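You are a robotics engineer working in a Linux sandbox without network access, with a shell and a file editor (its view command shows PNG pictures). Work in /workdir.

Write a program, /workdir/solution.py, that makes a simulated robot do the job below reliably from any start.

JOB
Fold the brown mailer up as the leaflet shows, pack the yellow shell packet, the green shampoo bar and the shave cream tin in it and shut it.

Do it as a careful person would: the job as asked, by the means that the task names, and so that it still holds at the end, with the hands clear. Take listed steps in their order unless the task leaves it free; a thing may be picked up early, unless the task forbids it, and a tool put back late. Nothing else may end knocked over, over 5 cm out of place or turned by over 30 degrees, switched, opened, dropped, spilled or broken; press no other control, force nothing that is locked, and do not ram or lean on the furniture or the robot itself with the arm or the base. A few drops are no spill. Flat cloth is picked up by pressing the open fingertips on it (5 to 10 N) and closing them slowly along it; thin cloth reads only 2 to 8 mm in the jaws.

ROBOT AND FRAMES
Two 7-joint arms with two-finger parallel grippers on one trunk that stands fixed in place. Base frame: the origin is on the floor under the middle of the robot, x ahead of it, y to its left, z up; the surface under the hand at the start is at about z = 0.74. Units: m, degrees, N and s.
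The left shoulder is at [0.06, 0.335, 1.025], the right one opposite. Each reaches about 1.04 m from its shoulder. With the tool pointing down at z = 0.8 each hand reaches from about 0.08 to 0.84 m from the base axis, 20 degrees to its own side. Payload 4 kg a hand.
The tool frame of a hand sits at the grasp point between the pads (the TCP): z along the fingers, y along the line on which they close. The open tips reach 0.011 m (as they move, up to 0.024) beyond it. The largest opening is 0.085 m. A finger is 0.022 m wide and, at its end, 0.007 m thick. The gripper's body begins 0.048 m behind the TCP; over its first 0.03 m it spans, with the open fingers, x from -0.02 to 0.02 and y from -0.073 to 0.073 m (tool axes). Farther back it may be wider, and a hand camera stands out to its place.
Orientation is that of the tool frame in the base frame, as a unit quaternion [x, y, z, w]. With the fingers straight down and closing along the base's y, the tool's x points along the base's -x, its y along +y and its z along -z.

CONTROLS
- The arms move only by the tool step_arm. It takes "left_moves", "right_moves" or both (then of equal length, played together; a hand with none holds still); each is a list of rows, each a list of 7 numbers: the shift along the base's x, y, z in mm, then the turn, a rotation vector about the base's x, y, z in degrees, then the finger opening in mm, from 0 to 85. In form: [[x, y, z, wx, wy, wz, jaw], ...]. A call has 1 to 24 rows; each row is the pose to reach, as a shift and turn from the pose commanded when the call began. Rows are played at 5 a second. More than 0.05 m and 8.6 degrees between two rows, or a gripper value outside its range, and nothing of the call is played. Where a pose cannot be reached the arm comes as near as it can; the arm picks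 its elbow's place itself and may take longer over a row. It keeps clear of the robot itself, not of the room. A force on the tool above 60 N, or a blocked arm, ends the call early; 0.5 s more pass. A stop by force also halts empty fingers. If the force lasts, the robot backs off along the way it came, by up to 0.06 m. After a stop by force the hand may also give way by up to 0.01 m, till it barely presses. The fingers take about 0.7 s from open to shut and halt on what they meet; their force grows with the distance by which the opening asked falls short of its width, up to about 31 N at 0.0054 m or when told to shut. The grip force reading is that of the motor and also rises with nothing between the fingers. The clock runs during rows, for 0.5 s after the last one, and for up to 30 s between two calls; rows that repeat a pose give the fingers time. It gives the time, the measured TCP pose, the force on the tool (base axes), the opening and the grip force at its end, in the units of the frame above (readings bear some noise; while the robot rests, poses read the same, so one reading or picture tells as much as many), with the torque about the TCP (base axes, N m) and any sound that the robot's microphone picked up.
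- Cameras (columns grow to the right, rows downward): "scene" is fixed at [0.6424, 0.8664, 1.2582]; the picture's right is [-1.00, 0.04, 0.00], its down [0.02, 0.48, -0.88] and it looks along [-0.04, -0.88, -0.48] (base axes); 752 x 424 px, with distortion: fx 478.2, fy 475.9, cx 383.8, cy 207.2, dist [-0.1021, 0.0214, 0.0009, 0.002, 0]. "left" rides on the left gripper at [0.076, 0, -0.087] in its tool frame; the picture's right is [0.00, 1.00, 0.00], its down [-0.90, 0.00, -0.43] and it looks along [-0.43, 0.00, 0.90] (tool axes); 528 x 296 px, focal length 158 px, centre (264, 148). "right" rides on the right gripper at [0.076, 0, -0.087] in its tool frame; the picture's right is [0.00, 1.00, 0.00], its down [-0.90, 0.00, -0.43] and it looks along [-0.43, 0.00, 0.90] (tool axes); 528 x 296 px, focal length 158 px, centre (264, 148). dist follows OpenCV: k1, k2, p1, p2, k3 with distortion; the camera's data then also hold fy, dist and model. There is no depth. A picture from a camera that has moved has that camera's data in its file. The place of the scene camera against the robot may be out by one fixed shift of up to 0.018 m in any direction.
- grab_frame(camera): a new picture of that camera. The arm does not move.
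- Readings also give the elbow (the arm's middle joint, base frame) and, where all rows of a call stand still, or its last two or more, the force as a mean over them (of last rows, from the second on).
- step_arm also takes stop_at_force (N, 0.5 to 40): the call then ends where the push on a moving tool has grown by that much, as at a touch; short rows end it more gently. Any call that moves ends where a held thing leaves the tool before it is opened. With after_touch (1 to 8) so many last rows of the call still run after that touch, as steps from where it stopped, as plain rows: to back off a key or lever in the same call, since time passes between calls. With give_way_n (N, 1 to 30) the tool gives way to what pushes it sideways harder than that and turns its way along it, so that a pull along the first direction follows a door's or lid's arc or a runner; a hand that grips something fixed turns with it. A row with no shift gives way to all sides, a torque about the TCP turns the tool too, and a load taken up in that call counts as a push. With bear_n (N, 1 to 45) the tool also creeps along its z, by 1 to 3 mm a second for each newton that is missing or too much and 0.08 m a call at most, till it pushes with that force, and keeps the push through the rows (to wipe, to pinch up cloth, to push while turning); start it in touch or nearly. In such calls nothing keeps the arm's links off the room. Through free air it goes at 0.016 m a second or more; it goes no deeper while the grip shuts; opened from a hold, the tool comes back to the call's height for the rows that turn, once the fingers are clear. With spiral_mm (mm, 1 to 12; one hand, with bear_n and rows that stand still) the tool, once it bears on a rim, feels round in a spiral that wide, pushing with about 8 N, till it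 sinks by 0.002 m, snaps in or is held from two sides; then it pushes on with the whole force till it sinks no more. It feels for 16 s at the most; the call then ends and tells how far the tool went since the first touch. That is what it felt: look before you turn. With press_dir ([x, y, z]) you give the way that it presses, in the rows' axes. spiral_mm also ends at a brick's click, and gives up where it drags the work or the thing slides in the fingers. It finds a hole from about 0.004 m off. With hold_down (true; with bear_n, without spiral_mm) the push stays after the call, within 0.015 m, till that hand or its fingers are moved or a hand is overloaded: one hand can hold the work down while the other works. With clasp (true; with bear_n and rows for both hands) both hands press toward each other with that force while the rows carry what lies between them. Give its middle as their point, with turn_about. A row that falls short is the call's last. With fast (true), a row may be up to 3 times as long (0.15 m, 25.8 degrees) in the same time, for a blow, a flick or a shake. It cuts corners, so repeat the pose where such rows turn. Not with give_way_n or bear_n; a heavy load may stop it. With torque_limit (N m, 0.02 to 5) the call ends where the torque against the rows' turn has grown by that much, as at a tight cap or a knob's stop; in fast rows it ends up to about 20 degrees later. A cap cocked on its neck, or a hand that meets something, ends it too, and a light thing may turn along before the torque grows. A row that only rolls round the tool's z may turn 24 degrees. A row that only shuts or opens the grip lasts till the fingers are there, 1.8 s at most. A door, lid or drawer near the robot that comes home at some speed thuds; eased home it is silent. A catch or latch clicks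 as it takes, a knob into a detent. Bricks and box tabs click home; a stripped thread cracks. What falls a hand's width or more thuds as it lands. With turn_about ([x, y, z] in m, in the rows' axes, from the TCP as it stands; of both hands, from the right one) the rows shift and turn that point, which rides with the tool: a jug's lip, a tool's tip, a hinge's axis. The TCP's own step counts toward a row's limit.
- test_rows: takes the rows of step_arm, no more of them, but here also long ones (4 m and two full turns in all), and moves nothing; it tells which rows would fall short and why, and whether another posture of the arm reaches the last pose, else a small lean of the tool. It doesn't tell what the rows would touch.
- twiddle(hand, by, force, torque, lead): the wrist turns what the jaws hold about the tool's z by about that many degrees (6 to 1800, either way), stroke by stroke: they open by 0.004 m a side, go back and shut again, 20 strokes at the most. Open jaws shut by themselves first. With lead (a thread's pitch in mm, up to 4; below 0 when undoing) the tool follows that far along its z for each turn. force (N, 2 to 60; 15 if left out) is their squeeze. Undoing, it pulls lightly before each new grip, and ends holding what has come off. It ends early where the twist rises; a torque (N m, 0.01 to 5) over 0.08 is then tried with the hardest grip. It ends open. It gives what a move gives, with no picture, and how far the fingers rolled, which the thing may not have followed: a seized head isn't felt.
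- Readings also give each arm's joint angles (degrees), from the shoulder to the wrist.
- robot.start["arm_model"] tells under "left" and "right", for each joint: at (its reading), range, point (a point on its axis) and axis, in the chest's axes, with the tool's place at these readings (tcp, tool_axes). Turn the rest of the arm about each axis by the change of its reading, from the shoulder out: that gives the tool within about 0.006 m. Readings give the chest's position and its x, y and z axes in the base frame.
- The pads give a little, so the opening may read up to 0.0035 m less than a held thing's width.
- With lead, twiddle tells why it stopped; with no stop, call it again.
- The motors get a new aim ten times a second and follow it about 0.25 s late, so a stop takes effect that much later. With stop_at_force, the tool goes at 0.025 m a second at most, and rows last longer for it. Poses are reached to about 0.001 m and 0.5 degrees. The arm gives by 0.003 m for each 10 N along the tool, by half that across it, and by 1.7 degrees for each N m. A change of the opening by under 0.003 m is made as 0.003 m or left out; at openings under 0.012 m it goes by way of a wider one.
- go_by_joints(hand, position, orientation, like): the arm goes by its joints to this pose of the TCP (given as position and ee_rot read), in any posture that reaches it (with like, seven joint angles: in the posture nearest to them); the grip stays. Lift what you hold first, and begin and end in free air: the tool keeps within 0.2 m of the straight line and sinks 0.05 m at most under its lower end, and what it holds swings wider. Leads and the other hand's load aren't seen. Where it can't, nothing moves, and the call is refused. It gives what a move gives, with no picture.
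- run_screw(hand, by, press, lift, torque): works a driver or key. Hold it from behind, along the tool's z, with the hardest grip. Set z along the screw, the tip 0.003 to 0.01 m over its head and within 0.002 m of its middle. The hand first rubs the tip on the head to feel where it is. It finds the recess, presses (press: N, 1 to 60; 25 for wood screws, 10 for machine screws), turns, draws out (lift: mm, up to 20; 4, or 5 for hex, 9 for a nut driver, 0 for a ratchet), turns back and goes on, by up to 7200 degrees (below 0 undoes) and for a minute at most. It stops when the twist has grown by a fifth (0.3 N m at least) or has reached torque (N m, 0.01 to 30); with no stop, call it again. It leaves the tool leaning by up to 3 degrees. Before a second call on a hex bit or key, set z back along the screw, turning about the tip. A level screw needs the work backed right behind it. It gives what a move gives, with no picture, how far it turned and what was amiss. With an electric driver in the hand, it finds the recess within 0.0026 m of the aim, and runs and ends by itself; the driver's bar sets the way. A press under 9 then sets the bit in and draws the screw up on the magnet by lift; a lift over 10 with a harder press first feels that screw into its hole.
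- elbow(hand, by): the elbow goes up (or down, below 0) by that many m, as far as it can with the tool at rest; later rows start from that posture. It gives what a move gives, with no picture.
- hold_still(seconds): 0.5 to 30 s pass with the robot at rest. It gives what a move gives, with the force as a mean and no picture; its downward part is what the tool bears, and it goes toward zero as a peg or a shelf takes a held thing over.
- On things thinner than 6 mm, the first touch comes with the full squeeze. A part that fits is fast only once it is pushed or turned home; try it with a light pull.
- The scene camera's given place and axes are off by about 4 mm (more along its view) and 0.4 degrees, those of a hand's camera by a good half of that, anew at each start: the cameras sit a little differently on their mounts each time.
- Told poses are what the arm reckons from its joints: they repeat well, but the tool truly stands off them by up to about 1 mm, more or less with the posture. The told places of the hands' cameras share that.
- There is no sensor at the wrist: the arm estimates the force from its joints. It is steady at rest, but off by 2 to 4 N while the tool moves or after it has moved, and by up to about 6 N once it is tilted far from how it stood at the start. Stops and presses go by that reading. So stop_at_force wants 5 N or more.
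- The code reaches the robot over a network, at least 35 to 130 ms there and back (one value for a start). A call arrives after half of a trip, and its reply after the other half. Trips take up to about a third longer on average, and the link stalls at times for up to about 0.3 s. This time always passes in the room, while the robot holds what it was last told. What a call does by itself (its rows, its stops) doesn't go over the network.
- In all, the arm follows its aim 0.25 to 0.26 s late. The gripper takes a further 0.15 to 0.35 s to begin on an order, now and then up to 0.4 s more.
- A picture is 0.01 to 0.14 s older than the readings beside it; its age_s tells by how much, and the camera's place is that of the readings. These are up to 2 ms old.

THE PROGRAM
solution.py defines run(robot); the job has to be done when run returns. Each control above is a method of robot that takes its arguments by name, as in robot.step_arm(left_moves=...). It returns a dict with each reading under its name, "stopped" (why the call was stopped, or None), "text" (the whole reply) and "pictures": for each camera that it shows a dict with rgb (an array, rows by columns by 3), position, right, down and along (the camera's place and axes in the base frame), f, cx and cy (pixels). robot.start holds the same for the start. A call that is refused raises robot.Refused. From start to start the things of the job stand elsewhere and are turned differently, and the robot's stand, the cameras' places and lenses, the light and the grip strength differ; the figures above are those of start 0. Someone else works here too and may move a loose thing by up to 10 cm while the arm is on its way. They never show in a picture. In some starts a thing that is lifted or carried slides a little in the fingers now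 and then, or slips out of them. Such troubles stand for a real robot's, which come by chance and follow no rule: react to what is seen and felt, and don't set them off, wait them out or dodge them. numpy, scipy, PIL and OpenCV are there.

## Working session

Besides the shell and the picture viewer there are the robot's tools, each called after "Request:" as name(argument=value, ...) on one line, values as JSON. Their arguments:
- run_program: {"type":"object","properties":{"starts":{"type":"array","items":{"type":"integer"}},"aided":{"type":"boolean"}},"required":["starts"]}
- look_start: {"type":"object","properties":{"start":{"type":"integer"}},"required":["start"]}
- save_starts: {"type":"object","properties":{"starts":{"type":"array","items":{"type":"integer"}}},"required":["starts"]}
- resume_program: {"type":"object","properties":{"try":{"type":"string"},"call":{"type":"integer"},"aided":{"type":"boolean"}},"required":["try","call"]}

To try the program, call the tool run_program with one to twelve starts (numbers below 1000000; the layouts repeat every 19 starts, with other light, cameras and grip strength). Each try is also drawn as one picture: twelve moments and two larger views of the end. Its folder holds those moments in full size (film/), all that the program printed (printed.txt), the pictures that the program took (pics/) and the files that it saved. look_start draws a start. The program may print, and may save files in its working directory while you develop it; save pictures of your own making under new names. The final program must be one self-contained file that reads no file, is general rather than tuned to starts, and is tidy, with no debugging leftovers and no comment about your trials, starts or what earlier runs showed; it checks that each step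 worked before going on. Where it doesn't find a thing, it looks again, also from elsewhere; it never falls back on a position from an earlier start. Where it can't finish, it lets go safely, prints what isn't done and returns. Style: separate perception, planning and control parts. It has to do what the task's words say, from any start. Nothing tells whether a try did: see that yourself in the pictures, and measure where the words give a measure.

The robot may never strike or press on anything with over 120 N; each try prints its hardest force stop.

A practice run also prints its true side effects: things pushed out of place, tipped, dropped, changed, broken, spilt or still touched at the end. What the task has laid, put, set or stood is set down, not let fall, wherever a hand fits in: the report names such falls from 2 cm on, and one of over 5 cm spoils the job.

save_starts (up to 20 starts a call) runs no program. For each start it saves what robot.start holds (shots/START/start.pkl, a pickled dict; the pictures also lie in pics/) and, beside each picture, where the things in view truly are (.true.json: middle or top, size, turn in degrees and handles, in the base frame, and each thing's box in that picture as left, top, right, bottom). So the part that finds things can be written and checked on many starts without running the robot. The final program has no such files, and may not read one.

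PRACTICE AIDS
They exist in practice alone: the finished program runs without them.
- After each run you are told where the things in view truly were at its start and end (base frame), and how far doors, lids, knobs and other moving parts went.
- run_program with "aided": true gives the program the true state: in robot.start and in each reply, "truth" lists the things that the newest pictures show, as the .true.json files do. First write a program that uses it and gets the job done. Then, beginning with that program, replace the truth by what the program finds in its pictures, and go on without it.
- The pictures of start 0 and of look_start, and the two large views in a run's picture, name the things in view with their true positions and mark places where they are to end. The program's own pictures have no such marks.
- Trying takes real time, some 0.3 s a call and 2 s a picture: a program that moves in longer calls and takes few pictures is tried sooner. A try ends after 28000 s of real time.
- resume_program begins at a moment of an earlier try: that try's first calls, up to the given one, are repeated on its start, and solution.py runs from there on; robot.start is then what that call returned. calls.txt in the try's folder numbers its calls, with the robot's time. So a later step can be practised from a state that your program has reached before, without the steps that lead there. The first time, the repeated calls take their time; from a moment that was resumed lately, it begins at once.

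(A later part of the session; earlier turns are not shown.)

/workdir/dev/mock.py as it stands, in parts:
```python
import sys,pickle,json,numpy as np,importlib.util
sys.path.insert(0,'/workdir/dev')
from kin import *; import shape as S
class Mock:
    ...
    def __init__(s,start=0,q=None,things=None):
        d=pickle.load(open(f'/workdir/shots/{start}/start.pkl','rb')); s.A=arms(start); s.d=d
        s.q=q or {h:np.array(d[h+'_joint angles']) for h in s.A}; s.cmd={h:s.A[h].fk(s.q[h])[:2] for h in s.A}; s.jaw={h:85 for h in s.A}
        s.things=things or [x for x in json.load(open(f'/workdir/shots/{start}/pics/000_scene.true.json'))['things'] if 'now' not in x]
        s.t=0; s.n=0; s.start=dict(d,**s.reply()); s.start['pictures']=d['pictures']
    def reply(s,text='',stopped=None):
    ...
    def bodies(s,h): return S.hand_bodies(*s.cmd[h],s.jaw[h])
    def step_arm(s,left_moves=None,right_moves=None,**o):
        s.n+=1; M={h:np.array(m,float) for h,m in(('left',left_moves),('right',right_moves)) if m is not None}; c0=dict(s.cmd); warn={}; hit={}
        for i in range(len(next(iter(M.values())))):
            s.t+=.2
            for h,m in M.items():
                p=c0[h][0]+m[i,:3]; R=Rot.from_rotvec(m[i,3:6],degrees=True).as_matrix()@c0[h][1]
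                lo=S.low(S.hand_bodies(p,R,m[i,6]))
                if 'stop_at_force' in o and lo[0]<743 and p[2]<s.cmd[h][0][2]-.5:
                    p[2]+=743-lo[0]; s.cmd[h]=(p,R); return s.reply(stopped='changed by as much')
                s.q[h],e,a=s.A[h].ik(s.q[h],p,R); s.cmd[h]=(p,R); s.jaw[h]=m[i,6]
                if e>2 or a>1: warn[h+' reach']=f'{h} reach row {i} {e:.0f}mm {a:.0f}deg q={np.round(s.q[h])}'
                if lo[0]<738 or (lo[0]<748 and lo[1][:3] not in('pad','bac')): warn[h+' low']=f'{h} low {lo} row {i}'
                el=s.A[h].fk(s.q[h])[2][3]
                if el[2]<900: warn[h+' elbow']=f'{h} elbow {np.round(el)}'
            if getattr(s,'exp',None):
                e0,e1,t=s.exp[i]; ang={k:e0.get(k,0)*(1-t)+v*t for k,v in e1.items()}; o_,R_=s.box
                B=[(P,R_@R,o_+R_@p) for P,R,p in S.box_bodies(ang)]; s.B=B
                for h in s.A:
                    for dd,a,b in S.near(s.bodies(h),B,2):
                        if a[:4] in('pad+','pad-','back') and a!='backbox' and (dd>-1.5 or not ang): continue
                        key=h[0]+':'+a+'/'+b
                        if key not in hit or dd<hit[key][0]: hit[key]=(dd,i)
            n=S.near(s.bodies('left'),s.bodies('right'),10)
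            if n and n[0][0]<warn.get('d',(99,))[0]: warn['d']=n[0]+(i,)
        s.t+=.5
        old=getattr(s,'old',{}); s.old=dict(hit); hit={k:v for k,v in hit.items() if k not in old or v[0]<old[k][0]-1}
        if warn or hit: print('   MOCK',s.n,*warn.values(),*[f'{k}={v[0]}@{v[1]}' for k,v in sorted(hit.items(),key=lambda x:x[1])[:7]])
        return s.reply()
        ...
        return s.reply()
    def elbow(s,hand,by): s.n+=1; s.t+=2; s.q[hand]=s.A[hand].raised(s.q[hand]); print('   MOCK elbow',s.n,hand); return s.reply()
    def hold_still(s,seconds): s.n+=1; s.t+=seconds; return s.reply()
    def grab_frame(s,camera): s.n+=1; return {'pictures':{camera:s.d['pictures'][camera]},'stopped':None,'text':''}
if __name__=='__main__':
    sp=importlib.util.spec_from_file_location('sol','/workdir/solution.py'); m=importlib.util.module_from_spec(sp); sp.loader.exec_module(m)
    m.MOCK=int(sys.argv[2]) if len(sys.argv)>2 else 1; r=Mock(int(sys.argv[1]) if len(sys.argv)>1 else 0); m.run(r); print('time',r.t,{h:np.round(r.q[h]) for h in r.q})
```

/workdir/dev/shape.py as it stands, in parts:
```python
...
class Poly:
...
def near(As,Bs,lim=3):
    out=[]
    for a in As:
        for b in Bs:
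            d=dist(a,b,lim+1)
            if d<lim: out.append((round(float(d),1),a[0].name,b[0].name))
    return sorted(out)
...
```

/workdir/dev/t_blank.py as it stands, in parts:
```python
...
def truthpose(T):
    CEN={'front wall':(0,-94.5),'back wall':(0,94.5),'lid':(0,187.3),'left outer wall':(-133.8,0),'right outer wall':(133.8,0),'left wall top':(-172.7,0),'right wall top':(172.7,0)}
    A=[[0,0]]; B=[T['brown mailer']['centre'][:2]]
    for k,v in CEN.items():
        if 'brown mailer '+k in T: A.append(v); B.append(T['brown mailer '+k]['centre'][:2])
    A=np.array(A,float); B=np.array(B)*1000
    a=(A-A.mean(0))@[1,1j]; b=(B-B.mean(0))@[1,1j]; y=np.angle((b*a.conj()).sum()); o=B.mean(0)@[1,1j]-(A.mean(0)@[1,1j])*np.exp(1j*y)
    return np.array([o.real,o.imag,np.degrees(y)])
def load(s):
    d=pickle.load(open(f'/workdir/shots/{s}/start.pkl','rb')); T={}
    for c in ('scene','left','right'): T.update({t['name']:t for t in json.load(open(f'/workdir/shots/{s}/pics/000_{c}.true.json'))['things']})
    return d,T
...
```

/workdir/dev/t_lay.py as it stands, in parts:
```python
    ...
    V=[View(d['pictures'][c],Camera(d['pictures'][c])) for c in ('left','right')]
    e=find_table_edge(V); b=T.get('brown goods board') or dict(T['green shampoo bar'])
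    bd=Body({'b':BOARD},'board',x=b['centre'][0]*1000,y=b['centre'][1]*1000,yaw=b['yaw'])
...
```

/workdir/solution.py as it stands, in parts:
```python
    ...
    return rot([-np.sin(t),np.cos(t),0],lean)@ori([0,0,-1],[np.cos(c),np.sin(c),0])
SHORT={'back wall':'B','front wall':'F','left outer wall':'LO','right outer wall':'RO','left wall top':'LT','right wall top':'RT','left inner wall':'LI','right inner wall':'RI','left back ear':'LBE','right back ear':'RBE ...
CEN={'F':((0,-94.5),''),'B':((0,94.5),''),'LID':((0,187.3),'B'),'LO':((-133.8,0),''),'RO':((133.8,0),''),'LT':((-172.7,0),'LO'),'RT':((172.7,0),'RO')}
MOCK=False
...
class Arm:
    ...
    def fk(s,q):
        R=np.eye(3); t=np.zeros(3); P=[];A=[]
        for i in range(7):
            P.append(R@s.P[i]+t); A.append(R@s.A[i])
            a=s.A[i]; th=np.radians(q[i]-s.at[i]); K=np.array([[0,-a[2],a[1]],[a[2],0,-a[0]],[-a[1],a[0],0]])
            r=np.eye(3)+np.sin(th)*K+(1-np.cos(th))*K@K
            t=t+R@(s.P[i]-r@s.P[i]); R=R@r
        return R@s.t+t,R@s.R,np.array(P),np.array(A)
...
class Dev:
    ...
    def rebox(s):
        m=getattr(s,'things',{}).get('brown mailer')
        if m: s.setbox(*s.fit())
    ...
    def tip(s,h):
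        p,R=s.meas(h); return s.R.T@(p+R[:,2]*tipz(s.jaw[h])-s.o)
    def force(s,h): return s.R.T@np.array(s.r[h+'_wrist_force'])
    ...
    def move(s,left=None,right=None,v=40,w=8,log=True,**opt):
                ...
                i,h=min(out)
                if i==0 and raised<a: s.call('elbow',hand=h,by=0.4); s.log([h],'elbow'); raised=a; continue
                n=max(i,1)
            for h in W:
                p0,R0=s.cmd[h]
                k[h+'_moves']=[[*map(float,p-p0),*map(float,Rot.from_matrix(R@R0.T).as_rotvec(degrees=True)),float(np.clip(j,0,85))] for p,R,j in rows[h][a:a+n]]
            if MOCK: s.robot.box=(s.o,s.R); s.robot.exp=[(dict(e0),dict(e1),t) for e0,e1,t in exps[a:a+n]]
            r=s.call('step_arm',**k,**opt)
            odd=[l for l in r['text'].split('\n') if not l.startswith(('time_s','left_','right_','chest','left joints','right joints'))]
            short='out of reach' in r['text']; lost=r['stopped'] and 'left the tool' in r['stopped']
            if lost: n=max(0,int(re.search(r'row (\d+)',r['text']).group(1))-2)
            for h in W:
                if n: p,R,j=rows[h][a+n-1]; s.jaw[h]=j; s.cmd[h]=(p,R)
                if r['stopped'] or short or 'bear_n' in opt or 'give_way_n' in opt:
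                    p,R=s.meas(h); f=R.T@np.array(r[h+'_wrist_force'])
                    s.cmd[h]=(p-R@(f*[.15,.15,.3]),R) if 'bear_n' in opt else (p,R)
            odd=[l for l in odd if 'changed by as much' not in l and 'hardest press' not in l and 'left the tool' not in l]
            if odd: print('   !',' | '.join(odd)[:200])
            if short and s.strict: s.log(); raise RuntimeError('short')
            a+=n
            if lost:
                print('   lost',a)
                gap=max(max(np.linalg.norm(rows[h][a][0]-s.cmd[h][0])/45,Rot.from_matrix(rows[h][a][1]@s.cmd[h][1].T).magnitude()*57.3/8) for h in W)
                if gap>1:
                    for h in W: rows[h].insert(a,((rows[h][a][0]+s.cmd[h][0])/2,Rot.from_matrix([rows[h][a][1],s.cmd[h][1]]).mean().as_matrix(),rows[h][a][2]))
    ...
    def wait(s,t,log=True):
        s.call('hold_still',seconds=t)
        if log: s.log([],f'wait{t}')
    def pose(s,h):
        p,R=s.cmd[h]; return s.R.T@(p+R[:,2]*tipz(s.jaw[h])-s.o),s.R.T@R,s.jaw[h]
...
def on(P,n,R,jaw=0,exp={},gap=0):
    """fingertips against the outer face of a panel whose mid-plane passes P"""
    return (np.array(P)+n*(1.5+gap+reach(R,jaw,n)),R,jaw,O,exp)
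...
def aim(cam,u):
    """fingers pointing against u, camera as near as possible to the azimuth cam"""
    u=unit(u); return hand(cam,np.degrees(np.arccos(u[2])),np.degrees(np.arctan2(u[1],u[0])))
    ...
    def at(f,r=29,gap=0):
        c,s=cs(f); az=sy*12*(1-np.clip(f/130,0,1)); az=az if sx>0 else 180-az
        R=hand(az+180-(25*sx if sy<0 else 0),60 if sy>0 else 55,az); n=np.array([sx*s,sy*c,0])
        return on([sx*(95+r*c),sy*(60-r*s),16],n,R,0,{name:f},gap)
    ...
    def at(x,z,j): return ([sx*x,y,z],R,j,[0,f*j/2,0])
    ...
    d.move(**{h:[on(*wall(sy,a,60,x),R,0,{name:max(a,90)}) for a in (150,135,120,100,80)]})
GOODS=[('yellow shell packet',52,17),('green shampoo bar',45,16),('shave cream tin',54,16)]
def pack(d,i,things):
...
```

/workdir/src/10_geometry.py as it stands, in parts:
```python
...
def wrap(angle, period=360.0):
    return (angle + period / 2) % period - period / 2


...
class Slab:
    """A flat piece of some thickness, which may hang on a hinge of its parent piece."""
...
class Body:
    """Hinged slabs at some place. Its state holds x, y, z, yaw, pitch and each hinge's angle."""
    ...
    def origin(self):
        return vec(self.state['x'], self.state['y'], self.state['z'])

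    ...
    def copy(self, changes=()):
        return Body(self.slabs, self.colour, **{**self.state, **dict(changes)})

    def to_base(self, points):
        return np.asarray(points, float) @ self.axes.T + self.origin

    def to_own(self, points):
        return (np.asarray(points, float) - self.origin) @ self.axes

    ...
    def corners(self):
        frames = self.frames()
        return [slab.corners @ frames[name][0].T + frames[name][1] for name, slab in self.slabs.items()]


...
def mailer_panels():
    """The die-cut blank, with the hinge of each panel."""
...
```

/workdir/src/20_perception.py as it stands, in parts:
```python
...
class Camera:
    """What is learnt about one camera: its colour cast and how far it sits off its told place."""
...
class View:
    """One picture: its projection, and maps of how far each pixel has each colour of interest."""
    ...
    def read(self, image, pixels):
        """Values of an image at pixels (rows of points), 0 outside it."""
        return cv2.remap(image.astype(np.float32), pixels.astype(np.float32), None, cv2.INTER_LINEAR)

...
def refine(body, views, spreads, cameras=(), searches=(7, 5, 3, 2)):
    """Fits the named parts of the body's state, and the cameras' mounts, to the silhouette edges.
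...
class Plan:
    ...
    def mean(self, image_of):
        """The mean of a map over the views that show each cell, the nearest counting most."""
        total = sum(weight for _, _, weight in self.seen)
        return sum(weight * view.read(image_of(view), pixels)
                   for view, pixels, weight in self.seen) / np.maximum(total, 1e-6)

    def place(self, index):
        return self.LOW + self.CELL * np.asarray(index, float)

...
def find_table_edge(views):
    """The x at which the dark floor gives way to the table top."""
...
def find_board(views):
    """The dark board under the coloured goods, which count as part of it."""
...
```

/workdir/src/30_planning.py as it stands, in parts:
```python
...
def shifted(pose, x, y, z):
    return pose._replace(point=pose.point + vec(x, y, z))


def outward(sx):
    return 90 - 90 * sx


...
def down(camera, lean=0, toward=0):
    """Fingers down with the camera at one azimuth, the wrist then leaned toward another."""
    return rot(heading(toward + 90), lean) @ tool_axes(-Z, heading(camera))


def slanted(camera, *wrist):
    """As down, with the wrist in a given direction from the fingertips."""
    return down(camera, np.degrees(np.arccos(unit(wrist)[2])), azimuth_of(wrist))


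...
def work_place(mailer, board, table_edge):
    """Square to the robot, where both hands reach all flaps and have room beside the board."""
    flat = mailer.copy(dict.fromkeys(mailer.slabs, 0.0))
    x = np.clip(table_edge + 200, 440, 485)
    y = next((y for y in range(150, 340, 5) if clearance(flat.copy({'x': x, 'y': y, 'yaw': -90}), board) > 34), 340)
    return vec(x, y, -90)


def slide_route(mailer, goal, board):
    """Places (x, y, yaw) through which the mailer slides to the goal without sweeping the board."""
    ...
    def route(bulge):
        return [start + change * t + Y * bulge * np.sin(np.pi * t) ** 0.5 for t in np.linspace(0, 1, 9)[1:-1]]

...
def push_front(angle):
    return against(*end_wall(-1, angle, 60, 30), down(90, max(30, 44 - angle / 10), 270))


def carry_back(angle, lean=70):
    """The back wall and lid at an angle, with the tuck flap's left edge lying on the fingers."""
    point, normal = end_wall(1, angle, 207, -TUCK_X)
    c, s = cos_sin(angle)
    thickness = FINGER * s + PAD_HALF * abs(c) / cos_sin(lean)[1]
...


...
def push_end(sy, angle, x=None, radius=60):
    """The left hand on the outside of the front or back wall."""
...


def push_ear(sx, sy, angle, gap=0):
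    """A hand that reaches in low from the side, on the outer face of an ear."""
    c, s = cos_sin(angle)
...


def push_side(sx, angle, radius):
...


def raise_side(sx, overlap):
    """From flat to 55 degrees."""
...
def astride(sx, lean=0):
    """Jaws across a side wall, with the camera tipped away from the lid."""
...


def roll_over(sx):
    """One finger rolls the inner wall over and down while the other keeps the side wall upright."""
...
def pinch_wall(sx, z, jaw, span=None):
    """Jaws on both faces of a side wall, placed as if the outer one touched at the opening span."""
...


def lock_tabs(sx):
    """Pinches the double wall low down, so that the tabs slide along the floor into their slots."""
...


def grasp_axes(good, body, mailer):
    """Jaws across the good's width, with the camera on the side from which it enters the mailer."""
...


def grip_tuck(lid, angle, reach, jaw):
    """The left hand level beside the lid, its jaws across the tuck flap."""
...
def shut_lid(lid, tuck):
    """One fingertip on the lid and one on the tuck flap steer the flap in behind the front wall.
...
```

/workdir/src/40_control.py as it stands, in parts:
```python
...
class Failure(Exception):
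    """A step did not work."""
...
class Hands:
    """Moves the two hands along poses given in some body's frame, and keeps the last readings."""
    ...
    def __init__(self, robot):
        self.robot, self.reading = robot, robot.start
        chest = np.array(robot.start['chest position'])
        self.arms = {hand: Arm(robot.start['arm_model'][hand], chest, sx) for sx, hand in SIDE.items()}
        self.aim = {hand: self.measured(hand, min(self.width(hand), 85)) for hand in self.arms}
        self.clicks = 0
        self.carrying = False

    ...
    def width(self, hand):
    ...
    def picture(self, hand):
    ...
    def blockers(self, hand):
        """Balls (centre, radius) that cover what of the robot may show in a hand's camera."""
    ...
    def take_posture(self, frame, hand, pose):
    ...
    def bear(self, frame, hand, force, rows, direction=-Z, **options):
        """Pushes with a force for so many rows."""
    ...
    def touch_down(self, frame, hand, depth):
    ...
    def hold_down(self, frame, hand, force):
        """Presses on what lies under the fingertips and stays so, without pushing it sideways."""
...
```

```bash
cd /workdir; cat > src/50_job.py <<'E'


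# ======================================================================================
# The job
# ======================================================================================

BASE = Body({}, None)


def ear(sx, sy):
    return f'{SIDE[sx]} {END[sy]} ear'


class Job:
    """The leaflet's steps. One hand holds the mailer down while the other folds."""

    def __init__(self, robot):
        self.hands = Hands(robot)
        self.cameras = {hand: Camera(robot.start['pictures'][hand]) for hand in self.hands.arms}
        self.first_views = [self.view(hand, robot.start['pictures'][hand]) for hand in self.cameras]
        self.mailer = self.board = self.table_edge = None
        self.packed = []

    def steps(self):
        return [('find the mailer and the goods', self.survey),
                ('slide the mailer to where both hands reach it', self.square_up),
                ('fold the front wall up', self.fold_front),
                ('fold the back wall up', self.fold_back),
                ('fold the ears in', self.fold_ears),
                ('roll the right wall over', self.close_right_side),
                ('roll the left wall over', self.close_left_side),
                *((f'pack the {good.name}', lambda good=good: self.pack(good)) for good in GOODS),
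                ('fold the wings and the tuck flap in', self.fold_lid_flaps),
                ('shut the lid', self.shut)]

    # ---- Shared moves and looks ----

    def move(self, speed=40, turn=8, **paths):
        self.hands.move(self.mailer, paths, speed, turn)

    def travel(self, **paths):
        self.hands.travel(self.mailer, paths)

    def play(self, hand, strokes):
        for poses, speed, turn in strokes:
            self.hands.move(self.mailer, {hand: poses}, speed, turn)

    def view(self, hand, picture=None):
        return View(picture or self.hands.picture(hand), self.cameras[hand], self.hands.blockers(hand))

    def views(self):
        return [self.view(hand) for hand in self.cameras]

    def angle(self, hinge):
        return self.mailer.state[hinge]

    def look(self, expected=None):
        """Finds the mailer again; expected gives the likely angles of hinges that were worked on."""
        fit = track_mailer(self.mailer, self.views(), expected or {})
        if fit.agreement < 0.3 or fit.count < 15:
            raise Failure('the mailer cannot be made out')
        self.mailer = fit.body

    def hold(self, hand, route, force=30):
        """Presses the mailer to the table under the end of a route."""
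        self.travel(**{hand: route[:-1]})
        self.look()
        self.travel(**{hand: route[-1:]})
        self.hands.hold_down(self.mailer, hand, force)

    def raise_flap(self, hand, hinge, angle, plan, overlaps):
        """Pries a flat flap up, with another overlap each time it slips off."""
        for overlap in overlaps:
            ready, strokes = plan(overlap)
            self.travel(**{hand: [shifted(ready, 0, 0, 50)]})
            self.look()
            self.travel(**{hand: [shifted(ready, 0, 0, 20), ready]})
            self.play(hand, strokes)
            self.look({hinge: angle})
            if self.angle(hinge) > angle - 20:
                return
            self.move(**{hand: [shifted(self.hands.pose(self.mailer, hand), 0, 0, 30)]})
        raise Failure(f'the {hinge} panel does not lift')

    # ---- Getting ready ----

    def survey(self):
        lookouts = [{'left': [at(x, 250 + y, z, down(azimuth), 85)], 'right': [at(x - 50, y - 100, z, down(azimuth), 85)]}
                    for x, y, z, azimuth in ((500, 0, 200, 0), (600, -100, 260, 0), (450, 0, 280, 60))]
        for hand, poses in lookouts[0].items():
            self.hands.take_posture(BASE, hand, poses[0])
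        for lookout in lookouts:
            self.hands.travel(BASE, lookout)
            views = self.views()
            self.mailer = find_blank(views)
            self.board = find_board(views + self.first_views)
            if self.mailer and self.board:
                self.table_edge = find_table_edge(views + self.first_views)
                return
        raise Failure('the mailer or the goods are not in sight')

    def square_up(self):
        goal = work_place(self.mailer, self.board, self.table_edge)
        for _ in range(5):
            error = vec(*(self.angle(name) for name in PLACE)) - goal
            if abs(error[0]) < 15 and -6 < error[1] < 15 and abs(wrap(error[2])) < 3:
                return self.calibrate()
            self.slide(goal)
        raise Failure('the mailer does not slide into place')

    def slide(self, goal):
        """Drags the mailer by its floor under the left hand's open fingertips."""
        grip = at(0, 0, 12, down(90), 85)
        self.hands.travel(self.mailer, {'left': [shifted(grip, 0, 0, 90)]})
        self.look()
        self.travel(left=[grip])
        self.hands.touch_down(self.mailer, 'left', 30)
        self.hands.bear(self.mailer, 'left', 10, 3)
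        grip = self.hands.pose(self.mailer, 'left')
        places = [self.mailer.copy(zip(PLACE, place)) for place in slide_route(self.mailer, goal, self.board)]
        poses = [Pose(BASE.to_own(place.to_base(grip.point)), place.axes @ grip.axes, grip.jaw) for place in places]
        self.hands.move(BASE, {'left': poses}, 10, 4, bear_n=10, press_dir=[0, 0, -1])
        self.mailer = places[-1]
        self.travel(left=[shifted(grip, 0, 0, 15), shifted(grip, 0, 0, 160)])
        self.mailer = find_blank(self.views()) or self.mailer

    def calibrate(self):
        """Views of the flat blank from opposite sides show how each camera sits on its hand."""
        views = []
        for azimuth, x in ((180, 150), (0, 240)):
            self.travel(left=[at(-190, 20, 130, down(90), 85), at(-x, 20, 110, down(azimuth), 85)],
                        right=[at(190, 0, 130, down(90), 85), at(x, 0, 110, down(180 - azimuth), 85)])
            views += self.views()
        fit = refine(self.mailer, views, PLACE, self.cameras.values())
        self.mailer = fit.body

    # ---- Front and back wall ----

    def fold_front(self):
        holder = at(0, 25, 12, down(90, 20, 90), 85)
        self.travel(left=[shifted(holder, -60, 20, 90)], right=[at(140, -130, 90, down(90), 30)])
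        self.hold('left', [shifted(holder, 0, 10, 50), holder])
        self.raise_flap('right', 'front', 60, raise_front, (7, 9, 5.5, 8))
        self.move(right=[push_front(angle) for angle in (75, 90, 105, 120, 135)])
        self.move(right=[push_front(angle) for angle in (140, 145, 150, 154, 158)])
        self.hands.wait(4)
        self.travel(right=[push_front(angle) for angle in (140, 120, 100, 75)] + [at(40, -110, 100, down(90, 20, 270))])
        self.look({'front': 86, ear(-1, -1): -20, ear(1, -1): -20})
        if self.angle('front') < 60:
            raise Failure('the front wall does not stay up')

    def fold_back(self):
        on_floor, on_flap = at(0, 0, 12, down(90, 20, 270), 85), at(200, 0, 12, down(0, 20, 0), 85)
        self.travel(left=[at(0, 40, 40, down(90, 20, 90), 85), at(-110, 230, 60, down(0), 16)],
                    right=[at(40, -110, 110, on_floor.axes, 85)])
        self.hold('right', [shifted(on_floor, 0, -40, 98), on_floor], 35)
        self.raise_flap('left', 'back', 50, raise_back, (4.5, 6, 3.5, 7))
        self.move(turn=5, left=[carry_back(angle) for angle in (65, 80, 88)])
        self.move(left=[carry_back(angle) for angle in (75, 60, 42)])
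        self.mailer = self.mailer.copy({'back': 44})
        self.hold('right', [shifted(on_floor, 0, 0, 8), shifted(on_floor, 20, -40, 98), shifted(on_flap, 0, -30, 98), on_flap])
        self.move(left=[carry_back(angle) for angle in (55, 70, 85, 100, 118)]
                  + [push_end(1, 120, -55, 200), push_end(1, 120)])
        self.crease(1)
        self.move(left=[push_end(1, 60, -30), at(-190, 110, 60, slanted(0, -0.6, 0.45, 0.66)),
                        at(-190, 0, 90, slanted(0, -0.6, 0, 0.8)), at(-60, -95, 95, push_end(-1, 0).axes)]
                  + [push_end(-1, angle, radius=62) for angle in (66, 85, 100, 112)])
        self.crease(-1)
        self.travel(left=[at(x, y, 100, push_end(-1, 0).axes) for x, y in ((-30, -85), (-190, -60))]
                    + [at(-200, 40, 60, slanted(0, -0.6, 0.45, 0.66))])
        self.look({'front': 98, 'back': 98, 'lid': -6, **{ear(sx, sy): -44 for sx in SIDE for sy in END}})
        if min(self.angle('front'), self.angle('back')) < 75:
            raise Failure('the front or back wall does not stay up')

    def crease(self, sy):
        """Presses a wall far over, so that it springs back no farther than upright."""
        self.move(left=[push_end(sy, angle) for angle in (120, 128, 135, 140, 146)])
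        for _ in range(3):
            self.hands.bear(self.mailer, 'left', 28, 18, (0, -0.36 * sy, -0.93))
        self.move(left=[push_end(sy, angle) for angle in (150, 135, 120, 100, 80)])

    # ---- Ears and side walls ----

    def hold_floor(self, sx):
        """The hand of one side presses on the floor, between the walls."""
        on_floor = at(48 * sx, -4, 12, down(outward(sx)), 14)
        self.hold(SIDE[sx], [shifted(on_floor, 0, -8, 90), shifted(on_floor, 0, 0, 48), on_floor])

    def fold_ears(self):
        for sy in (1, -1):
            self.fold_ear(-1, sy)
        self.move(left=[at(-200, -20, 100, down(90, 15, 180), 14), at(-170, -15, 100, down(180), 14)])
        self.hold_floor(-1)
        self.travel(right=[at(200, 0, 50, down(0, 20, 0), 85), at(210, -20, 90, down(90, 10, 0), 40),
                           at(210, 0, 60, down(180, 25, 0)), at(210, 30, 50, down(180, 45, 0))])
        self.look()
        for sy in (1, -1):
            self.fold_ear(1, sy)

    def fold_ear(self, sx, sy):
        hand = SIDE[sx]
        for _ in range(3):
            start = int(np.clip(self.angle(ear(sx, sy)) + 9, -40, 60))
            ready = push_ear(sx, sy, start, 22)
            self.travel(**{hand: [shifted(ready, 60 * sx, 0, 15), ready]})
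            self.move(**{hand: [push_ear(sx, sy, angle) for angle in (*range(start, 130, 20), 135, 150)]})
            self.hands.wait(3)
            clear = push_ear(sx, sy, 80, 6)
            self.travel(**{hand: [push_ear(sx, sy, 125), push_ear(sx, sy, 105), clear, shifted(clear, 65 * sx, 0, 15)]})
            self.look({ear(sx, sy): 80, END[sy]: 86})
            if self.angle(ear(sx, sy)) > 55:
                return
        raise Failure(f'the {ear(sx, sy)} does not stay in')

    def close_right_side(self):
        self.close_side(1)

    def close_left_side(self):
        self.move(left=[at(-48, -4, 60, down(180), 14), at(-48, -12, 100, down(180), 14), at(-220, -25, 100, down(180), 14),
                        at(-250, -25, 80, down(90), 15), at(-262, -5, 60, down(0), 15)],
                  right=[at(93, -20, 105, astride(1), 14)] * 2 + [at(93, -15, 100, down(0), 14)])
        self.hold_floor(1)
        self.close_side(-1)
        self.travel(left=[at(-150, -40, 130, astride(-1), 40), at(-220, -30, 130, down(180, 25, 180), 60)],
                    right=[at(48, -4, 60, down(0), 14), at(48, -15, 110, down(0), 14)])
        self.move(right=[at(220, -30, 130, down(0), 60)] + [at(280, -30, 160, down(azimuth), 60) for azimuth in (100, 200)])

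    def close_side(self, sx):
        hand = SIDE[sx]
        self.raise_flap(hand, f'{hand} wall', 55, lambda overlap: raise_side(sx, overlap), (6, 8, 4.5, 7))
        self.move(**{hand: [push_side(sx, *step) for step in ((65, 100), (75, 70), (85, 60), (92, 60))]})
        self.hands.wait(2)
        clicks = self.hands.clicks
        self.play(hand, roll_over(sx) + lock_tabs(sx))
        self.move(4, **{hand: [pinch_wall(sx, 11, 24, 10)] * 4})
        self.travel(**{hand: [at(95 * sx, -30, 110, astride(sx), 24)]})
        self.look({f'{hand} wall': 90, f'{hand} strip': 93, f'{hand} inner wall': 86, ear(sx, -1): 90, ear(sx, 1): 90})
        if self.hands.clicks == clicks:
            raise Failure(f'the tabs of the {hand} wall do not click in')

    # ---- Packing ----

    def pack(self, good):
        for _ in range(5):
            body = self.locate(good)
            try:
                if self.is_inside(body) or (self.pick(good, body) and self.stow(good)):
                    return self.packed.append(good)
            except Dropped:
                self.hands.carrying = False
                here = self.hands.pose(self.mailer, 'right')
                self.travel(right=[Pose(vec(*here.point[:2], 130), here.axes, 70)])
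        raise Failure(f'the {good.name} cannot be picked up')

    def is_inside(self, body):
        return (np.abs(self.mailer.to_own(body.origin)[:2]) < (90, 57)).all()

    def locate(self, good):
        """Looks for a good over the board, then on the way to the mailer and in it."""
        board = self.mailer.to_own(self.board.origin)
        for x, y, _ in (board, board / 2, (0, -20, 0)):
            self.travel(right=[at(x, y + 30, 170, down(270), 85)])
            body = find_good(good, [self.view('right')], TABLE + BOARD.thickness)
            if body:
                return body
        raise Failure(f'the {good.name} is not in sight')

    def pick(self, good, body):
        def over(z, jaw=good.width + 14):
            return Pose(self.mailer.to_own(body.origin) + Z * z, grasp_axes(good, body, self.mailer), jaw)
        for height in (100, 40):
            self.travel(right=[over(height, 85)])
            body = find_good(good, [self.view('right')], body.state['z'], body.origin, 40)
            if body is None:
                return False
        self.travel(right=[over(30)])
        self.move(15, right=[over(3)])
        grip = good.width - 3
        self.move(right=[over(3, good.width + 6)] + [over(3, grip)] * 4)
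        self.hands.carrying = True
        self.move(30, right=[over(22, grip), over(100, grip)])
        return True

    def stow(self, good):
        """Sets the good down in the middle of the mailer, on those that are in it."""
        axes, grip = down(270), good.width - 3
        pile = CARD + sum(other.height for other in self.packed)
        self.move(30, right=[at(210, -30, 115, axes, grip)])
        self.look()
        self.move(30, right=[at(0, -8, 115, axes, grip), at(0, 0, 85, axes, grip)])
        self.move(15, right=[at(0, 0, pile + 14, axes, grip), at(0, 4, pile + 9, axes, grip)])
        self.hands.move(self.mailer, {'right': [at(0, 4, pile - 3, axes, grip)]}, 3, stop_at_force=6)
        self.hands.carrying = False
        here = self.hands.pose(self.mailer, 'right')
        wide = here._replace(jaw=good.width + 10)
        self.hands.travel(self.mailer, {'right': [here._replace(jaw=good.width + 4), wide, wide, shifted(wide, 0, -2, 20),
                                                  at(0, -8, 115, axes, wide.jaw)]}, 25)
        self.move(right=[at(210, -30, 130, axes, 85)])
        return True

    # ---- The lid ----

    def hold_rim(self, sx):
        on_rim = at(102 * sx, -18, 82, down(outward(sx), 25, outward(sx)), 60)
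        self.hold(SIDE[sx], [shifted(on_rim, 48 * sx, -2, 28), on_rim], 25)

    def fold_lid_flaps(self):
        self.move(left=[at(-220, 30, 200, down(180, 50, 180), 40)],
                  right=[at(240, -40, 130, down(azimuth), 60) for azimuth in (270, 180, 90)]
                  + [at(220, -30, 130, down(0, 25, 0), 60)])
        self.hold_rim(1)
        self.fold_tuck()
        self.fold_wing(-1)
        self.travel(left=[at(-200, -20, 130, down(180, 25, 180), 60)],
                    right=[at(x, -18, z, down(0, 25, 0), 60) for x, z in ((110, 95), (200, 130))])
        self.hold_rim(-1)
        self.move(right=[at(220, 50, 140, down(0, 50, 0), 46)])
        self.fold_wing(1)

    def fold_tuck(self):
        self.travel(left=[grip_tuck(self.angle('lid'), 0, 170, 40)])
        self.look({'lid': -7})
        lid = self.angle('lid')
        self.travel(left=[grip_tuck(lid, 0, 100, 40)])
        self.move(left=[grip_tuck(lid, 0, 56, jaw) for jaw in (40, 20, 0, 0, 0, 0)])
        self.move(turn=6, left=[grip_tuck(lid, angle, 56, 0) for angle in range(0, 121, 15)])
        self.hands.wait(2)
        self.move(left=[grip_tuck(lid, angle, 56, 0) for angle in (120, 103, 87, 70)]
                  + [grip_tuck(lid, 70, reach, 35) for reach in (56, 56, 56, 56, 100, 170)])
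        self.mailer = self.mailer.copy({'tuck': 67})

    def fold_wing(self, sx):
        hand = SIDE[sx]
        self.travel(**{hand: [shifted(fold_wing(sx, self.angle('lid'))[0], 60 * sx, 0, 15)]})
        self.look({'lid': -7, 'tuck': 67})
        ready, strokes, way_out = fold_wing(sx, self.angle('lid'))
        self.travel(**{hand: [ready]})
        self.play(hand, strokes)
        self.hands.wait(4)
        self.play(hand, [way_out])
        self.look({f'{hand} wing': 97})

    def shut(self):
        ready = shut_lid(self.angle('lid'), self.angle('tuck'))[0]
        self.travel(right=[at(200, 40, 230, down(0, 30, 0), 62), shifted(ready, 100, 0, 15)])
        self.look({'lid': -7, 'tuck': 67})
        ready, strokes = shut_lid(self.angle('lid'), self.angle('tuck'))
        self.travel(right=[shifted(ready, 0, 0, 15), ready])
        self.play('right', strokes)
        self.hands.bear(self.mailer, 'right', 15, 12)
        here = self.hands.pose(self.mailer, 'right')
        self.move(8, right=[shifted(here, 0, 0, 40)])
        self.travel(left=[at(x, -18, z, down(180, 25, 180), 60) for x, z in ((-110, 95), (-200, 130))],
                    right=[at(120, -80, 150, down(0), 85)])
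        self.look({'lid': 90, 'tuck': 88})
        if self.angle('lid') < 84:
            raise Failure('the lid does not stay shut')

    def let_go(self):
        """Sets down what is carried, and draws both hands back and up."""
        if self.hands.carrying:
            self.hands.carrying = False
            self.hands.touch_down(BASE, 'right', 150)
        for hand in self.cameras:
            here = self.hands.pose(BASE, hand)
            loose = here._replace(jaw=min(self.hands.width(hand) + 10, 85))
            clear = shifted(loose, *(-80 * here.axes[:, 2]))
            self.hands.move(BASE, {hand: [loose] * 3 + [clear, shifted(clear, 0, 0, 40)]}, 20)


def run(robot):
    job = Job(robot)
    todo = job.steps()
    try:
        while todo:
            todo[0][1]()
            todo.pop(0)
        print('The mailer is folded, packed and shut.')
    except (Failure, robot.Refused) as error:
        print(f'Giving up because {error}. Not done: ' + '; '.join(name for name, _ in todo) + '.')
        try:
            job.let_go()
        except (Failure, robot.Refused) as error:
            print(f'The hands could not be drawn clear: {error}.')
E
cat > dev/wrap.py <<'E'


# ---------------- DEV WRAPPER (practice only) ----------------
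import pickle as _pk, base64 as _b64, traceback as _tb, time as _time, zlib as _zl
np.set_printoptions(precision=1, suppress=True, linewidth=250)
_SH={'back wall':'back','front wall':'front','left outer wall':'left wall','right outer wall':'right wall','left wall top':'left strip','right wall top':'right strip','left lid wing':'left wing','right lid wing':'right wing','tuck flap':'tuck'}
_AB={'front':'F','back':'B','lid':'LID','tuck':'T'}
for _s in ('left','right'):
    for _k,_v in (('wall','O'),('strip','T'),('inner wall','I'),('wing','W'),('front ear','FE'),('back ear','BE')): _AB[f'{_s} {_k}']=_s[0].upper()+_v
_CEN={'front':((0,-94.5),None),'back':((0,94.5),None),'lid':((0,187.3),'back'),'left wall':((-133.8,0),None),'right wall':((133.8,0),None),'left strip':((-172.7,0),'left wall'),'right strip':((172.7,0),'right wall')}
class _D:
    n=0; ang={}; things={}; job=None; looks=0; fresh={}; shown={}; MOCK=False; K=0; RESUME=None; STOP=99
def _truth(r):
    t=r.get('truth')
    if not t: return
    if isinstance(t,dict): t=t['things']
    _D.things.update({x['name']:x for x in t}); _D.last={x['name']:x for x in t}
    for x in t:
        if 'now' in x: k=x['name'][13:]; _D.ang[_SH.get(k,k)]=x['now']
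def _tpose():
    m=_D.things.get('brown mailer')
    if not m: return None
    A=[[0,0]]; B=[m['centre'][:2]]
    for k,x in _D.last.items():
        c=_SH.get(k[13:],k[13:])
        if c in _CEN and all(abs(_D.ang.get(p,0))<1.5 for p in (c,_CEN[c][1])): A.append(_CEN[c][0]); B.append(x['centre'][:2])
    A=np.array(A,float); B=np.array(B)*1000
    if len(A)<3: return vec(B[0,0],B[0,1],m['yaw'])
    a=(A-A.mean(0))@[1,1j]; b=(B-B.mean(0))@[1,1j]; y=np.angle((b*a.conj()).sum()); o=B.mean(0)@[1,1j]-(A.mean(0)@[1,1j])*np.exp(1j*y)
    return vec(o.real,o.imag,np.degrees(y))
def _p(*a): print(re.sub(' +',' ',' '.join(map(str,a))).replace('[ ','[').replace(' ]',']'),flush=True)
def _err(b):
    t=_tpose()
    if t is None or b is None: return ''
    return np.r_[b.to_own(vec(t[0],t[1],740))[:2],wrap(t[2]-b.state['yaw'])]
class _Robot:
    def __init__(s,r): s.r=r; s.start=r.start; s.Refused=r.Refused; _truth(r.start)
    def __getattr__(s,name):
        def f(**k):
            r=getattr(s.r,name)(**k); _D.n+=1; _truth(r)
            if name=='elbow': _p(f'#{_D.n} elbow',k['hand'])
            odd=[l for l in r.get('text','').split('\n') if l and not l.startswith(('time_s','left_','right_','chest','left joints','right joints')) and 'changed by as much' not in l and 'hardest press' not in l]
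            if odd and name!='grab_frame': _p(f'#{_D.n} !',' | '.join(odd)[:(60 if 'left the tool' in odd[0] else 220)])
            return r
        return f
_move=Hands.move
def _lmove(s,frame,paths,*a,**k):
    try: return _move(s,frame,paths,*a,**k)
    finally:
        if not _D.MOCK or _D.MOCK>1:
            fr=_D.job.mailer or frame
            ch=' '.join(f'{_AB[n]}{v:.0f}' for n,v in _D.ang.items() if abs(v-_D.shown.get(n,0))>=1.5); _D.shown.update({n:v for n,v in _D.ang.items() if abs(v-_D.shown.get(n,0))>=1.5})
            _p(f'#{_D.n} {s.reading["time_s"]:.0f}s',*[f'{h[0]}:{s.tip(fr,h).round().astype(int)} F{(fr.axes.T@s.force(h)).round().astype(int)} w{s.width(h):.0f}' for h in paths],_err(_D.job.mailer),ch)
Hands.move=_lmove
_vinit=View.__init__
def _lview(s,picture,camera,blockers=()):
    _vinit(s,picture,camera,blockers); s.raw=(picture,list(blockers))
View.__init__=_lview
def _dump(kind,views,**k):
    _D.looks+=1
    if _D.MOCK: return
    V=[({**v.raw[0],'rgb':cv2.imencode('.png',v.raw[0]['rgb'])[1]},v.raw[1],v.camera.gain,dict(v.camera.state)) for v in views]
    _pk.dump(dict(kind=kind,views=V,truth=_tpose(),ang=dict(_D.ang),things=dict(_D.things),call=_D.n,**k),open(f'look{_D.looks:03d}_{kind}.pkl','wb'))
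_track=track_mailer
def track_mailer(mailer,views,expected,*a,**k):
    t0=_time.time(); f=_track(mailer,views,expected,*a,**k); _dump('track',views,state=dict(mailer.state),expected=expected,result=dict(f.body.state))
    _p(f' L{_D.looks} ag{f.agreement:.2f} n{f.count} sp{vec(*(f.spread[k] for k in PLACE))} err',_err(f.body),*[f'{_AB[n]}{f.body.state[n]:.0f}/{_D.ang.get(n,"?")}' for n in _AB if n in expected or abs(f.body.state[n]-_D.ang.get(n,f.body.state[n]))>8])
    return f
_fg=find_good
def find_good(good,views,*a,**k):
    b=_fg(good,views,*a,**k); _dump('good',views,good=good.name,args=(a,k)); t=_D.things.get(good.name)
    _p(f' L{_D.looks}',good.colour,b and b.origin,b and t and np.r_[np.array(t['centre'])*1000-b.origin-Z*good.height/2,wrap(t['yaw']-b.state['yaw'],180)],t and t['tilt'])
    return b
_fb=find_blank
def find_blank(views):
    b=_fb(views); _dump('blank',views); _p(f' L{_D.looks} blank',b and vec(*(b.state[k] for k in PLACE)),'err',_err(b)); return b
def _save(job,i):
    h=job.hands
    S=dict(step=i,call=_D.n,cams={k:(c.gain,c.state) for k,c in job.cameras.items()},aim={k:tuple(v) for k,v in h.aim.items()},ang=_D.ang,
           model=_D.model,bodies={k:getattr(job,k) and getattr(job,k).state for k in ('mailer','board')},edge=job.table_edge,packed=[g.name for g in job.packed])
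    if not _D.MOCK: _pk.dump(S,open(f'state{i:02d}.pkl','wb'))
_run=run
def run(robot):
    robot=_Robot(robot); S=_D.RESUME and _pk.loads(_zl.decompress(_b64.b64decode(_D.RESUME)))
    if S:
        robot.start=dict(robot.start,arm_model=S['model']); _D.n=S['call']; _D.ang.update({**S['ang'],**_D.ang})
        robot.start['pictures']={h:robot.r.grab_frame(camera=h)['pictures'][h] for h in ('left','right')}; _D.n+=2
    _D.model=robot.start['arm_model']; steps=Job.steps
    def logged(job):
        _D.job=job
        if S:
            for k,(g,st) in S['cams'].items(): job.cameras[k].gain=g; job.cameras[k].state.update(st)
            job.hands.aim={k:Tool(*v) for k,v in S['aim'].items()}; job.table_edge=S['edge']; job.packed=[g for g in GOODS if g.name in S['packed']]
            job.mailer=Body(mailer_panels(),'card',**S['bodies']['mailer']); job.board=Body({'board':BOARD},'board',**S['bodies']['board'])
        def one(i,name,f):
            def g():
                _p(f'== {i} {name} (call {_D.n}, {_time.time()-T0:.0f}s real)'); _save(job,i)
                try: f()
                except (Failure,robot.Refused): raise
                except Exception: _tb.print_exc(); print(_tb.format_exc()); raise Failure('of a bug')
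            return name,g
        return [one(i,n,f) for i,(n,f) in enumerate(steps(job)) if (S['step'] if S else 0)<=i<_D.STOP]
    Job.steps=logged; T0=_time.time()
    try: _run(robot)
    finally: Job.steps=steps
    _p('END',f'{_time.time()-T0:.0f}s real',_tpose(),*[f'{_AB[n]}{v:.0f}' for n,v in _D.ang.items()])
E
cat > dev/build.py <<'E'
"""build.py final | build.py [stop=N] [resume=RUN:STEP] [extra=file]"""
import sys,glob,base64,zlib,pickle
A=dict(a.split('=') if '=' in a else (a,1) for a in sys.argv[1:])
s=''.join(open(f).read() for f in sorted(glob.glob('/workdir/src/*.py')))
if 'final' not in A:
    s+=open('/workdir/dev/wrap.py').read()
    if 'stop' in A: s+=f"_D.STOP={A['stop']}\n"
    if 'resume' in A:
        r,st=A['resume'].split(':'); d=glob.glob(f'/workdir/runs/{r}*')[0]; b=open(f'{d}/state{int(st):02d}.pkl','rb').read()
        s+=f"_D.RESUME={base64.b64encode(zlib.compress(b))!r}\n"; print('resume',d.split('/')[-1],'call',pickle.loads(b)['call'])
    if 'extra' in A: s+=open(A['extra']).read()
open('/workdir/solution.py','w').write(s)
E
cat > dev/mock2.py <<'E'
"""kinematic dry run of the built program: mock2.py START... [-v]"""
import sys,importlib.util,json,numpy as np,io,contextlib
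sys.path.insert(0,'/workdir/dev')
import mock as M, shape as S, t_blank as TB
def one(start,verbose):
    sp=importlib.util.spec_from_file_location('sol','/workdir/solution.py'); m=importlib.util.module_from_spec(sp); sp.loader.exec_module(m)
    m._D.MOCK=2 if verbose else 1; r=M.Mock(start); d,T=TB.load(start); tp=TB.truthpose(T); r.things=[]; r.start['truth']=[]
    b=T.get('brown goods board') or T['green shampoo bar']
    def body(t,slabs,z): return m.Body(slabs,'x',x=t['centre'][0]*1000,y=t['centre'][1]*1000,yaw=t['yaw'],z=z)
    board=body(b,{'board':m.BOARD},740); goods={g.name:body(T.get(g.name,b),{'good':m.Slab(g.outline,g.height)},748) for g in m.GOODS}
    obst=[(S.Poly(k[:6],v.corners()[0]),np.eye(3),np.zeros(3)) for k,v in {'board':board,**goods}.items()]
    V=[TB.View(d['pictures'][c],TB.Camera(d['pictures'][c])) for c in ('left','right')]; edge=TB.find_table_edge(V)
    st={'blank':m.Body(m.mailer_panels(),'card',x=tp[0],y=tp[1],yaw=tp[2])}
    m.find_blank=lambda v:st.pop('blank',None); m.find_board=lambda v:board; m.find_table_edge=lambda v:edge
    m.find_good=lambda g,*a,**k:goods[g.name]; m.refine=lambda b,*a,**k:m.Fit(b,1,99,{}); m.track_mailer=lambda b,v,e,*a,**k:m.Fit(b.copy(e),1,99,dict.fromkeys(b.state,0))
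    m.Job.view=lambda *a:None
    td=m.Hands.touch_down
    def touch(s,frame,hand,depth): td(s,frame,hand,min(depth,8)); return True
    m.Hands.touch_down=touch
    step=r.step_arm; worst={}
    def step_arm(**k):
        o=step(**k); o['text']+='\nheard: click' if any(x[-1][6]==0 for n,x in k.items() if 'moves' in n) else ''
        for h in r.A:
            P=r.A[h].fk(r.q[h])[2]
            if h=='right': worst['elbow_y']=min(worst.get('elbow_y',0),round(P[3][1]))
        if not m._D.job.packed and m._D.job.mailer and abs(m._D.job.mailer.state['left wall'])<1:
            for dd,a,b_ in S.near(r.bodies('right'),obst,6): print('   MOCK goods',r.n,dd,a,b_); break
        return o
    r.step_arm=step_arm
    f=io.StringIO()
    with contextlib.redirect_stdout(f): m.run(r)
    out=[l for l in f.getvalue().split('\n') if l and 'heard' not in l and (verbose or not (l.startswith(('#','END','The m')) or 'MOCK elbow' in l))]
    if not verbose: out=[l.split('(')[0][:5] if l.startswith('==') else l.replace('   MOCK','') for l,n in zip(out,out[1:]+['==']) if not(l.startswith('==') and n.startswith('=='))]
    print(f'START {start}',m._D.job.mailer.origin[:2],f't={r.t:.0f} calls={r.n}',worst,('\n' if verbose else ' |').join(out))
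for a in sys.argv[1:]:
    if a!='-v': one(int(a),'-v' in sys.argv)
E
python3 dev/build.py; time python3 dev/mock2.py 12 10 7 3 2>&1 | cut -c1-1800
```

```text
START 12 [478.2 144.3] t=462 calls=222 {'elbow_y': -385} == 5  | 99 (4.5, 'backbox', 'coup-', 6) | 100 (6.2, 'backbox', 'coup-', 0) |== 6  | 126 (4.5, 'coup+', 'backbox', 6) | 127 (6.2, 'coup+', 'backbox', 0)
START 10 [465. 305.] t=477 calls=237 {'elbow_y': -395} == 3  | 42 left reach row 6 2mm 0deg q=[ -26.   97. -173.    4.  112.  111.  104.] | 43 left elbow [311. 623. 856.] | 44 left elbow [346. 610. 894.] | 50 left elbow [219. 690. 875.] | 58 left reach row 5 14mm 6deg q=[-33.  80. -16.  23.  -8. 115. 111.] |== 5  | 102 (4.5, 'backbox', 'coup-', 6) | 103 (6.2, 'backbox', 'coup-', 0) |== 6  | 127 (4.5, 'coup+', 'backbox', 6) | 128 (6.2, 'coup+', 'backbox', 0) | 136 right reach row 6 44mm 9deg q=[  12.   83. -116.   95.  -95. -115.  173.] |== 7  | 137 right reach row 10 231mm 44deg q=[  16.   73. -102.  143.  -98. -115.  173.] | 139 right reach row 0 237mm 47deg q=[  21.   74.  -96.  143.  -98. -115.  173.] | 141 right reach row 0 209mm 59deg q=[  12.   77. -100.  143.  -89. -115.  173.] | 143 right reach row 0 235mm 56deg q=[  30.   78.  -74.  143.  -88. -115.  173.] | 145 right reach row 0 28mm 16deg q=[ 16.  30.  -2. 109.  14.  28. 173.] | 153 right reach row 9 14mm 3deg q=[  60.   80.  118.    4. -118.   99.  123.] | 154 right reach row 5 11mm 2deg q=[  60.   85.  118.    4. -118.   94.  123.] | 156 right reach row 9 15mm 3deg q=[  61.   78.  118.    4. -117.  101.  123.] |== 8  | 168 right reach row 9 14mm 3deg q=[  60.   80.  118.    4. -118.   99.  123.] | 169 right reach row 4 12mm 2deg q=[  60.   84.  118.    4. -118.   95.  123.] | 170 right reach row 3 11mm 2deg q=[  60.   85.  118.    4. -118.   95.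  123.] | 171 right reach row 9 15mm 3deg q=[  61.   78.  118.    4. -117.  101.  123.] |== 9  | 183 right reach row 9 14mm 3deg q=[  60.   80.  118.    4. -118.   99.  123.] | 184 right reach row 3 12mm 2deg q=[  60.   83.  118.    4. -118.   96.  123.] | 185 right reach row 3 12mm 2deg q=[  60.   84.  118.    4. -118.   96.  123.] | 186 right reach row 8 15mm 3deg 
START 7 [485. 215.] t=476 calls=228 {'elbow_y': -379} == 3  | 58 left reach row 5 3mm 4deg q=[-28.  83. -40.  20.   8. 115.  99.] |== 5  | 103 (4.5, 'backbox', 'coup-', 6) | 104 (6.2, 'backbox', 'coup-', 0) |== 6  | 128 (4.5, 'coup+', 'backbox', 6) | 129 (6.2, 'coup+', 'backbox', 0) |== 11 | 217 right reach row 5 4mm 1deg q=[  46.   70.  118.    4. -126.  103. -135.]
START 3 [440. 150.] t=529 calls=265 {'elbow_y': -609} == 1  | 4 (8.3, 'vision', 'coup-', 5) | 5 (8.0, 'vision', 'foll-', 0) |== 3  | 58 left reach row 17 2mm 0deg q=[-50.  69. -86. 143.  98.  42. -11.] | 64 left reach row 4 5mm 1deg q=[-50.  70. -86. 143.  97.  43. -10.] | 66 left reach row 0 2mm 0deg q=[-53.  63. -86. 143.  92.  36.  -7.] |== 4  | 98 right reach row 5 8mm 1deg q=[  22.   58.    1.  143. -131.   68.  173.] |== 5  | 113 (4.5, 'backbox', 'coup-', 6) | 114 (6.2, 'backbox', 'coup-', 0) |== 6  | 138 (4.5, 'coup+', 'backbox', 6) | 139 (6.2, 'coup+', 'backbox', 0) | 148 right reach row 15 34mm 6deg q=[  -6.   82. -120.  113. -107. -115.  173.] |== 7  | 149 right reach row 10 291mm 10deg q=[  10.   69. -170.  143. -173. -115.  173.] | 150 right reach row 11 11mm 2deg q=[ -30.   88. -120.  119. -106. -115.  173.] | 170 right reach row 15 169mm 29deg q=[  24.   79. -112.  143. -105. -115.  173.] | 171 right reach row 9 210mm 43deg q=[  28.   89. -100.  136.  -71. -115.  173.] | 172 right reach row 5 209mm 43deg q=[  29.   94.  -90.  136.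  -62. -115.  173.] | 174 right reach row 9 209mm 43deg q=[  28.   87. -104.  135.  -75. -115.  173.] | 175 right reach row 5 170mm 29deg q=[  24.   79. -113.  143. -106. -115.  173.] |== 8  | 176 right reach row 8 291mm 10deg q=[  10.   69. -170.  143. -173. -115.  173.] | 177 right reach row 13 6mm 1deg q=[ -35.   89. -117.  110. -100. -115.  173.] | 196 right reach row 15 169mm 29deg q=[  24.   79. -112.  143. -106. -115.  173.] | 197 right reach row 9 210mm 43deg q=[  28.   89. -100.  136.  -71. -115.  173.] | 198 right reach row 4 209mm 43deg q=[  29.   93.  -92.  136.  -64. -115.  173.] | 199 right reach row 3 209mm 43deg q=[  29.   94.  -91.  136.  -63. -115.  173.] | 200 right reach row 9 209mm 43deg q=[  28.   87. -104.  
real	1m3.551s
user	1m2.861s
sys	0m0.250s
```

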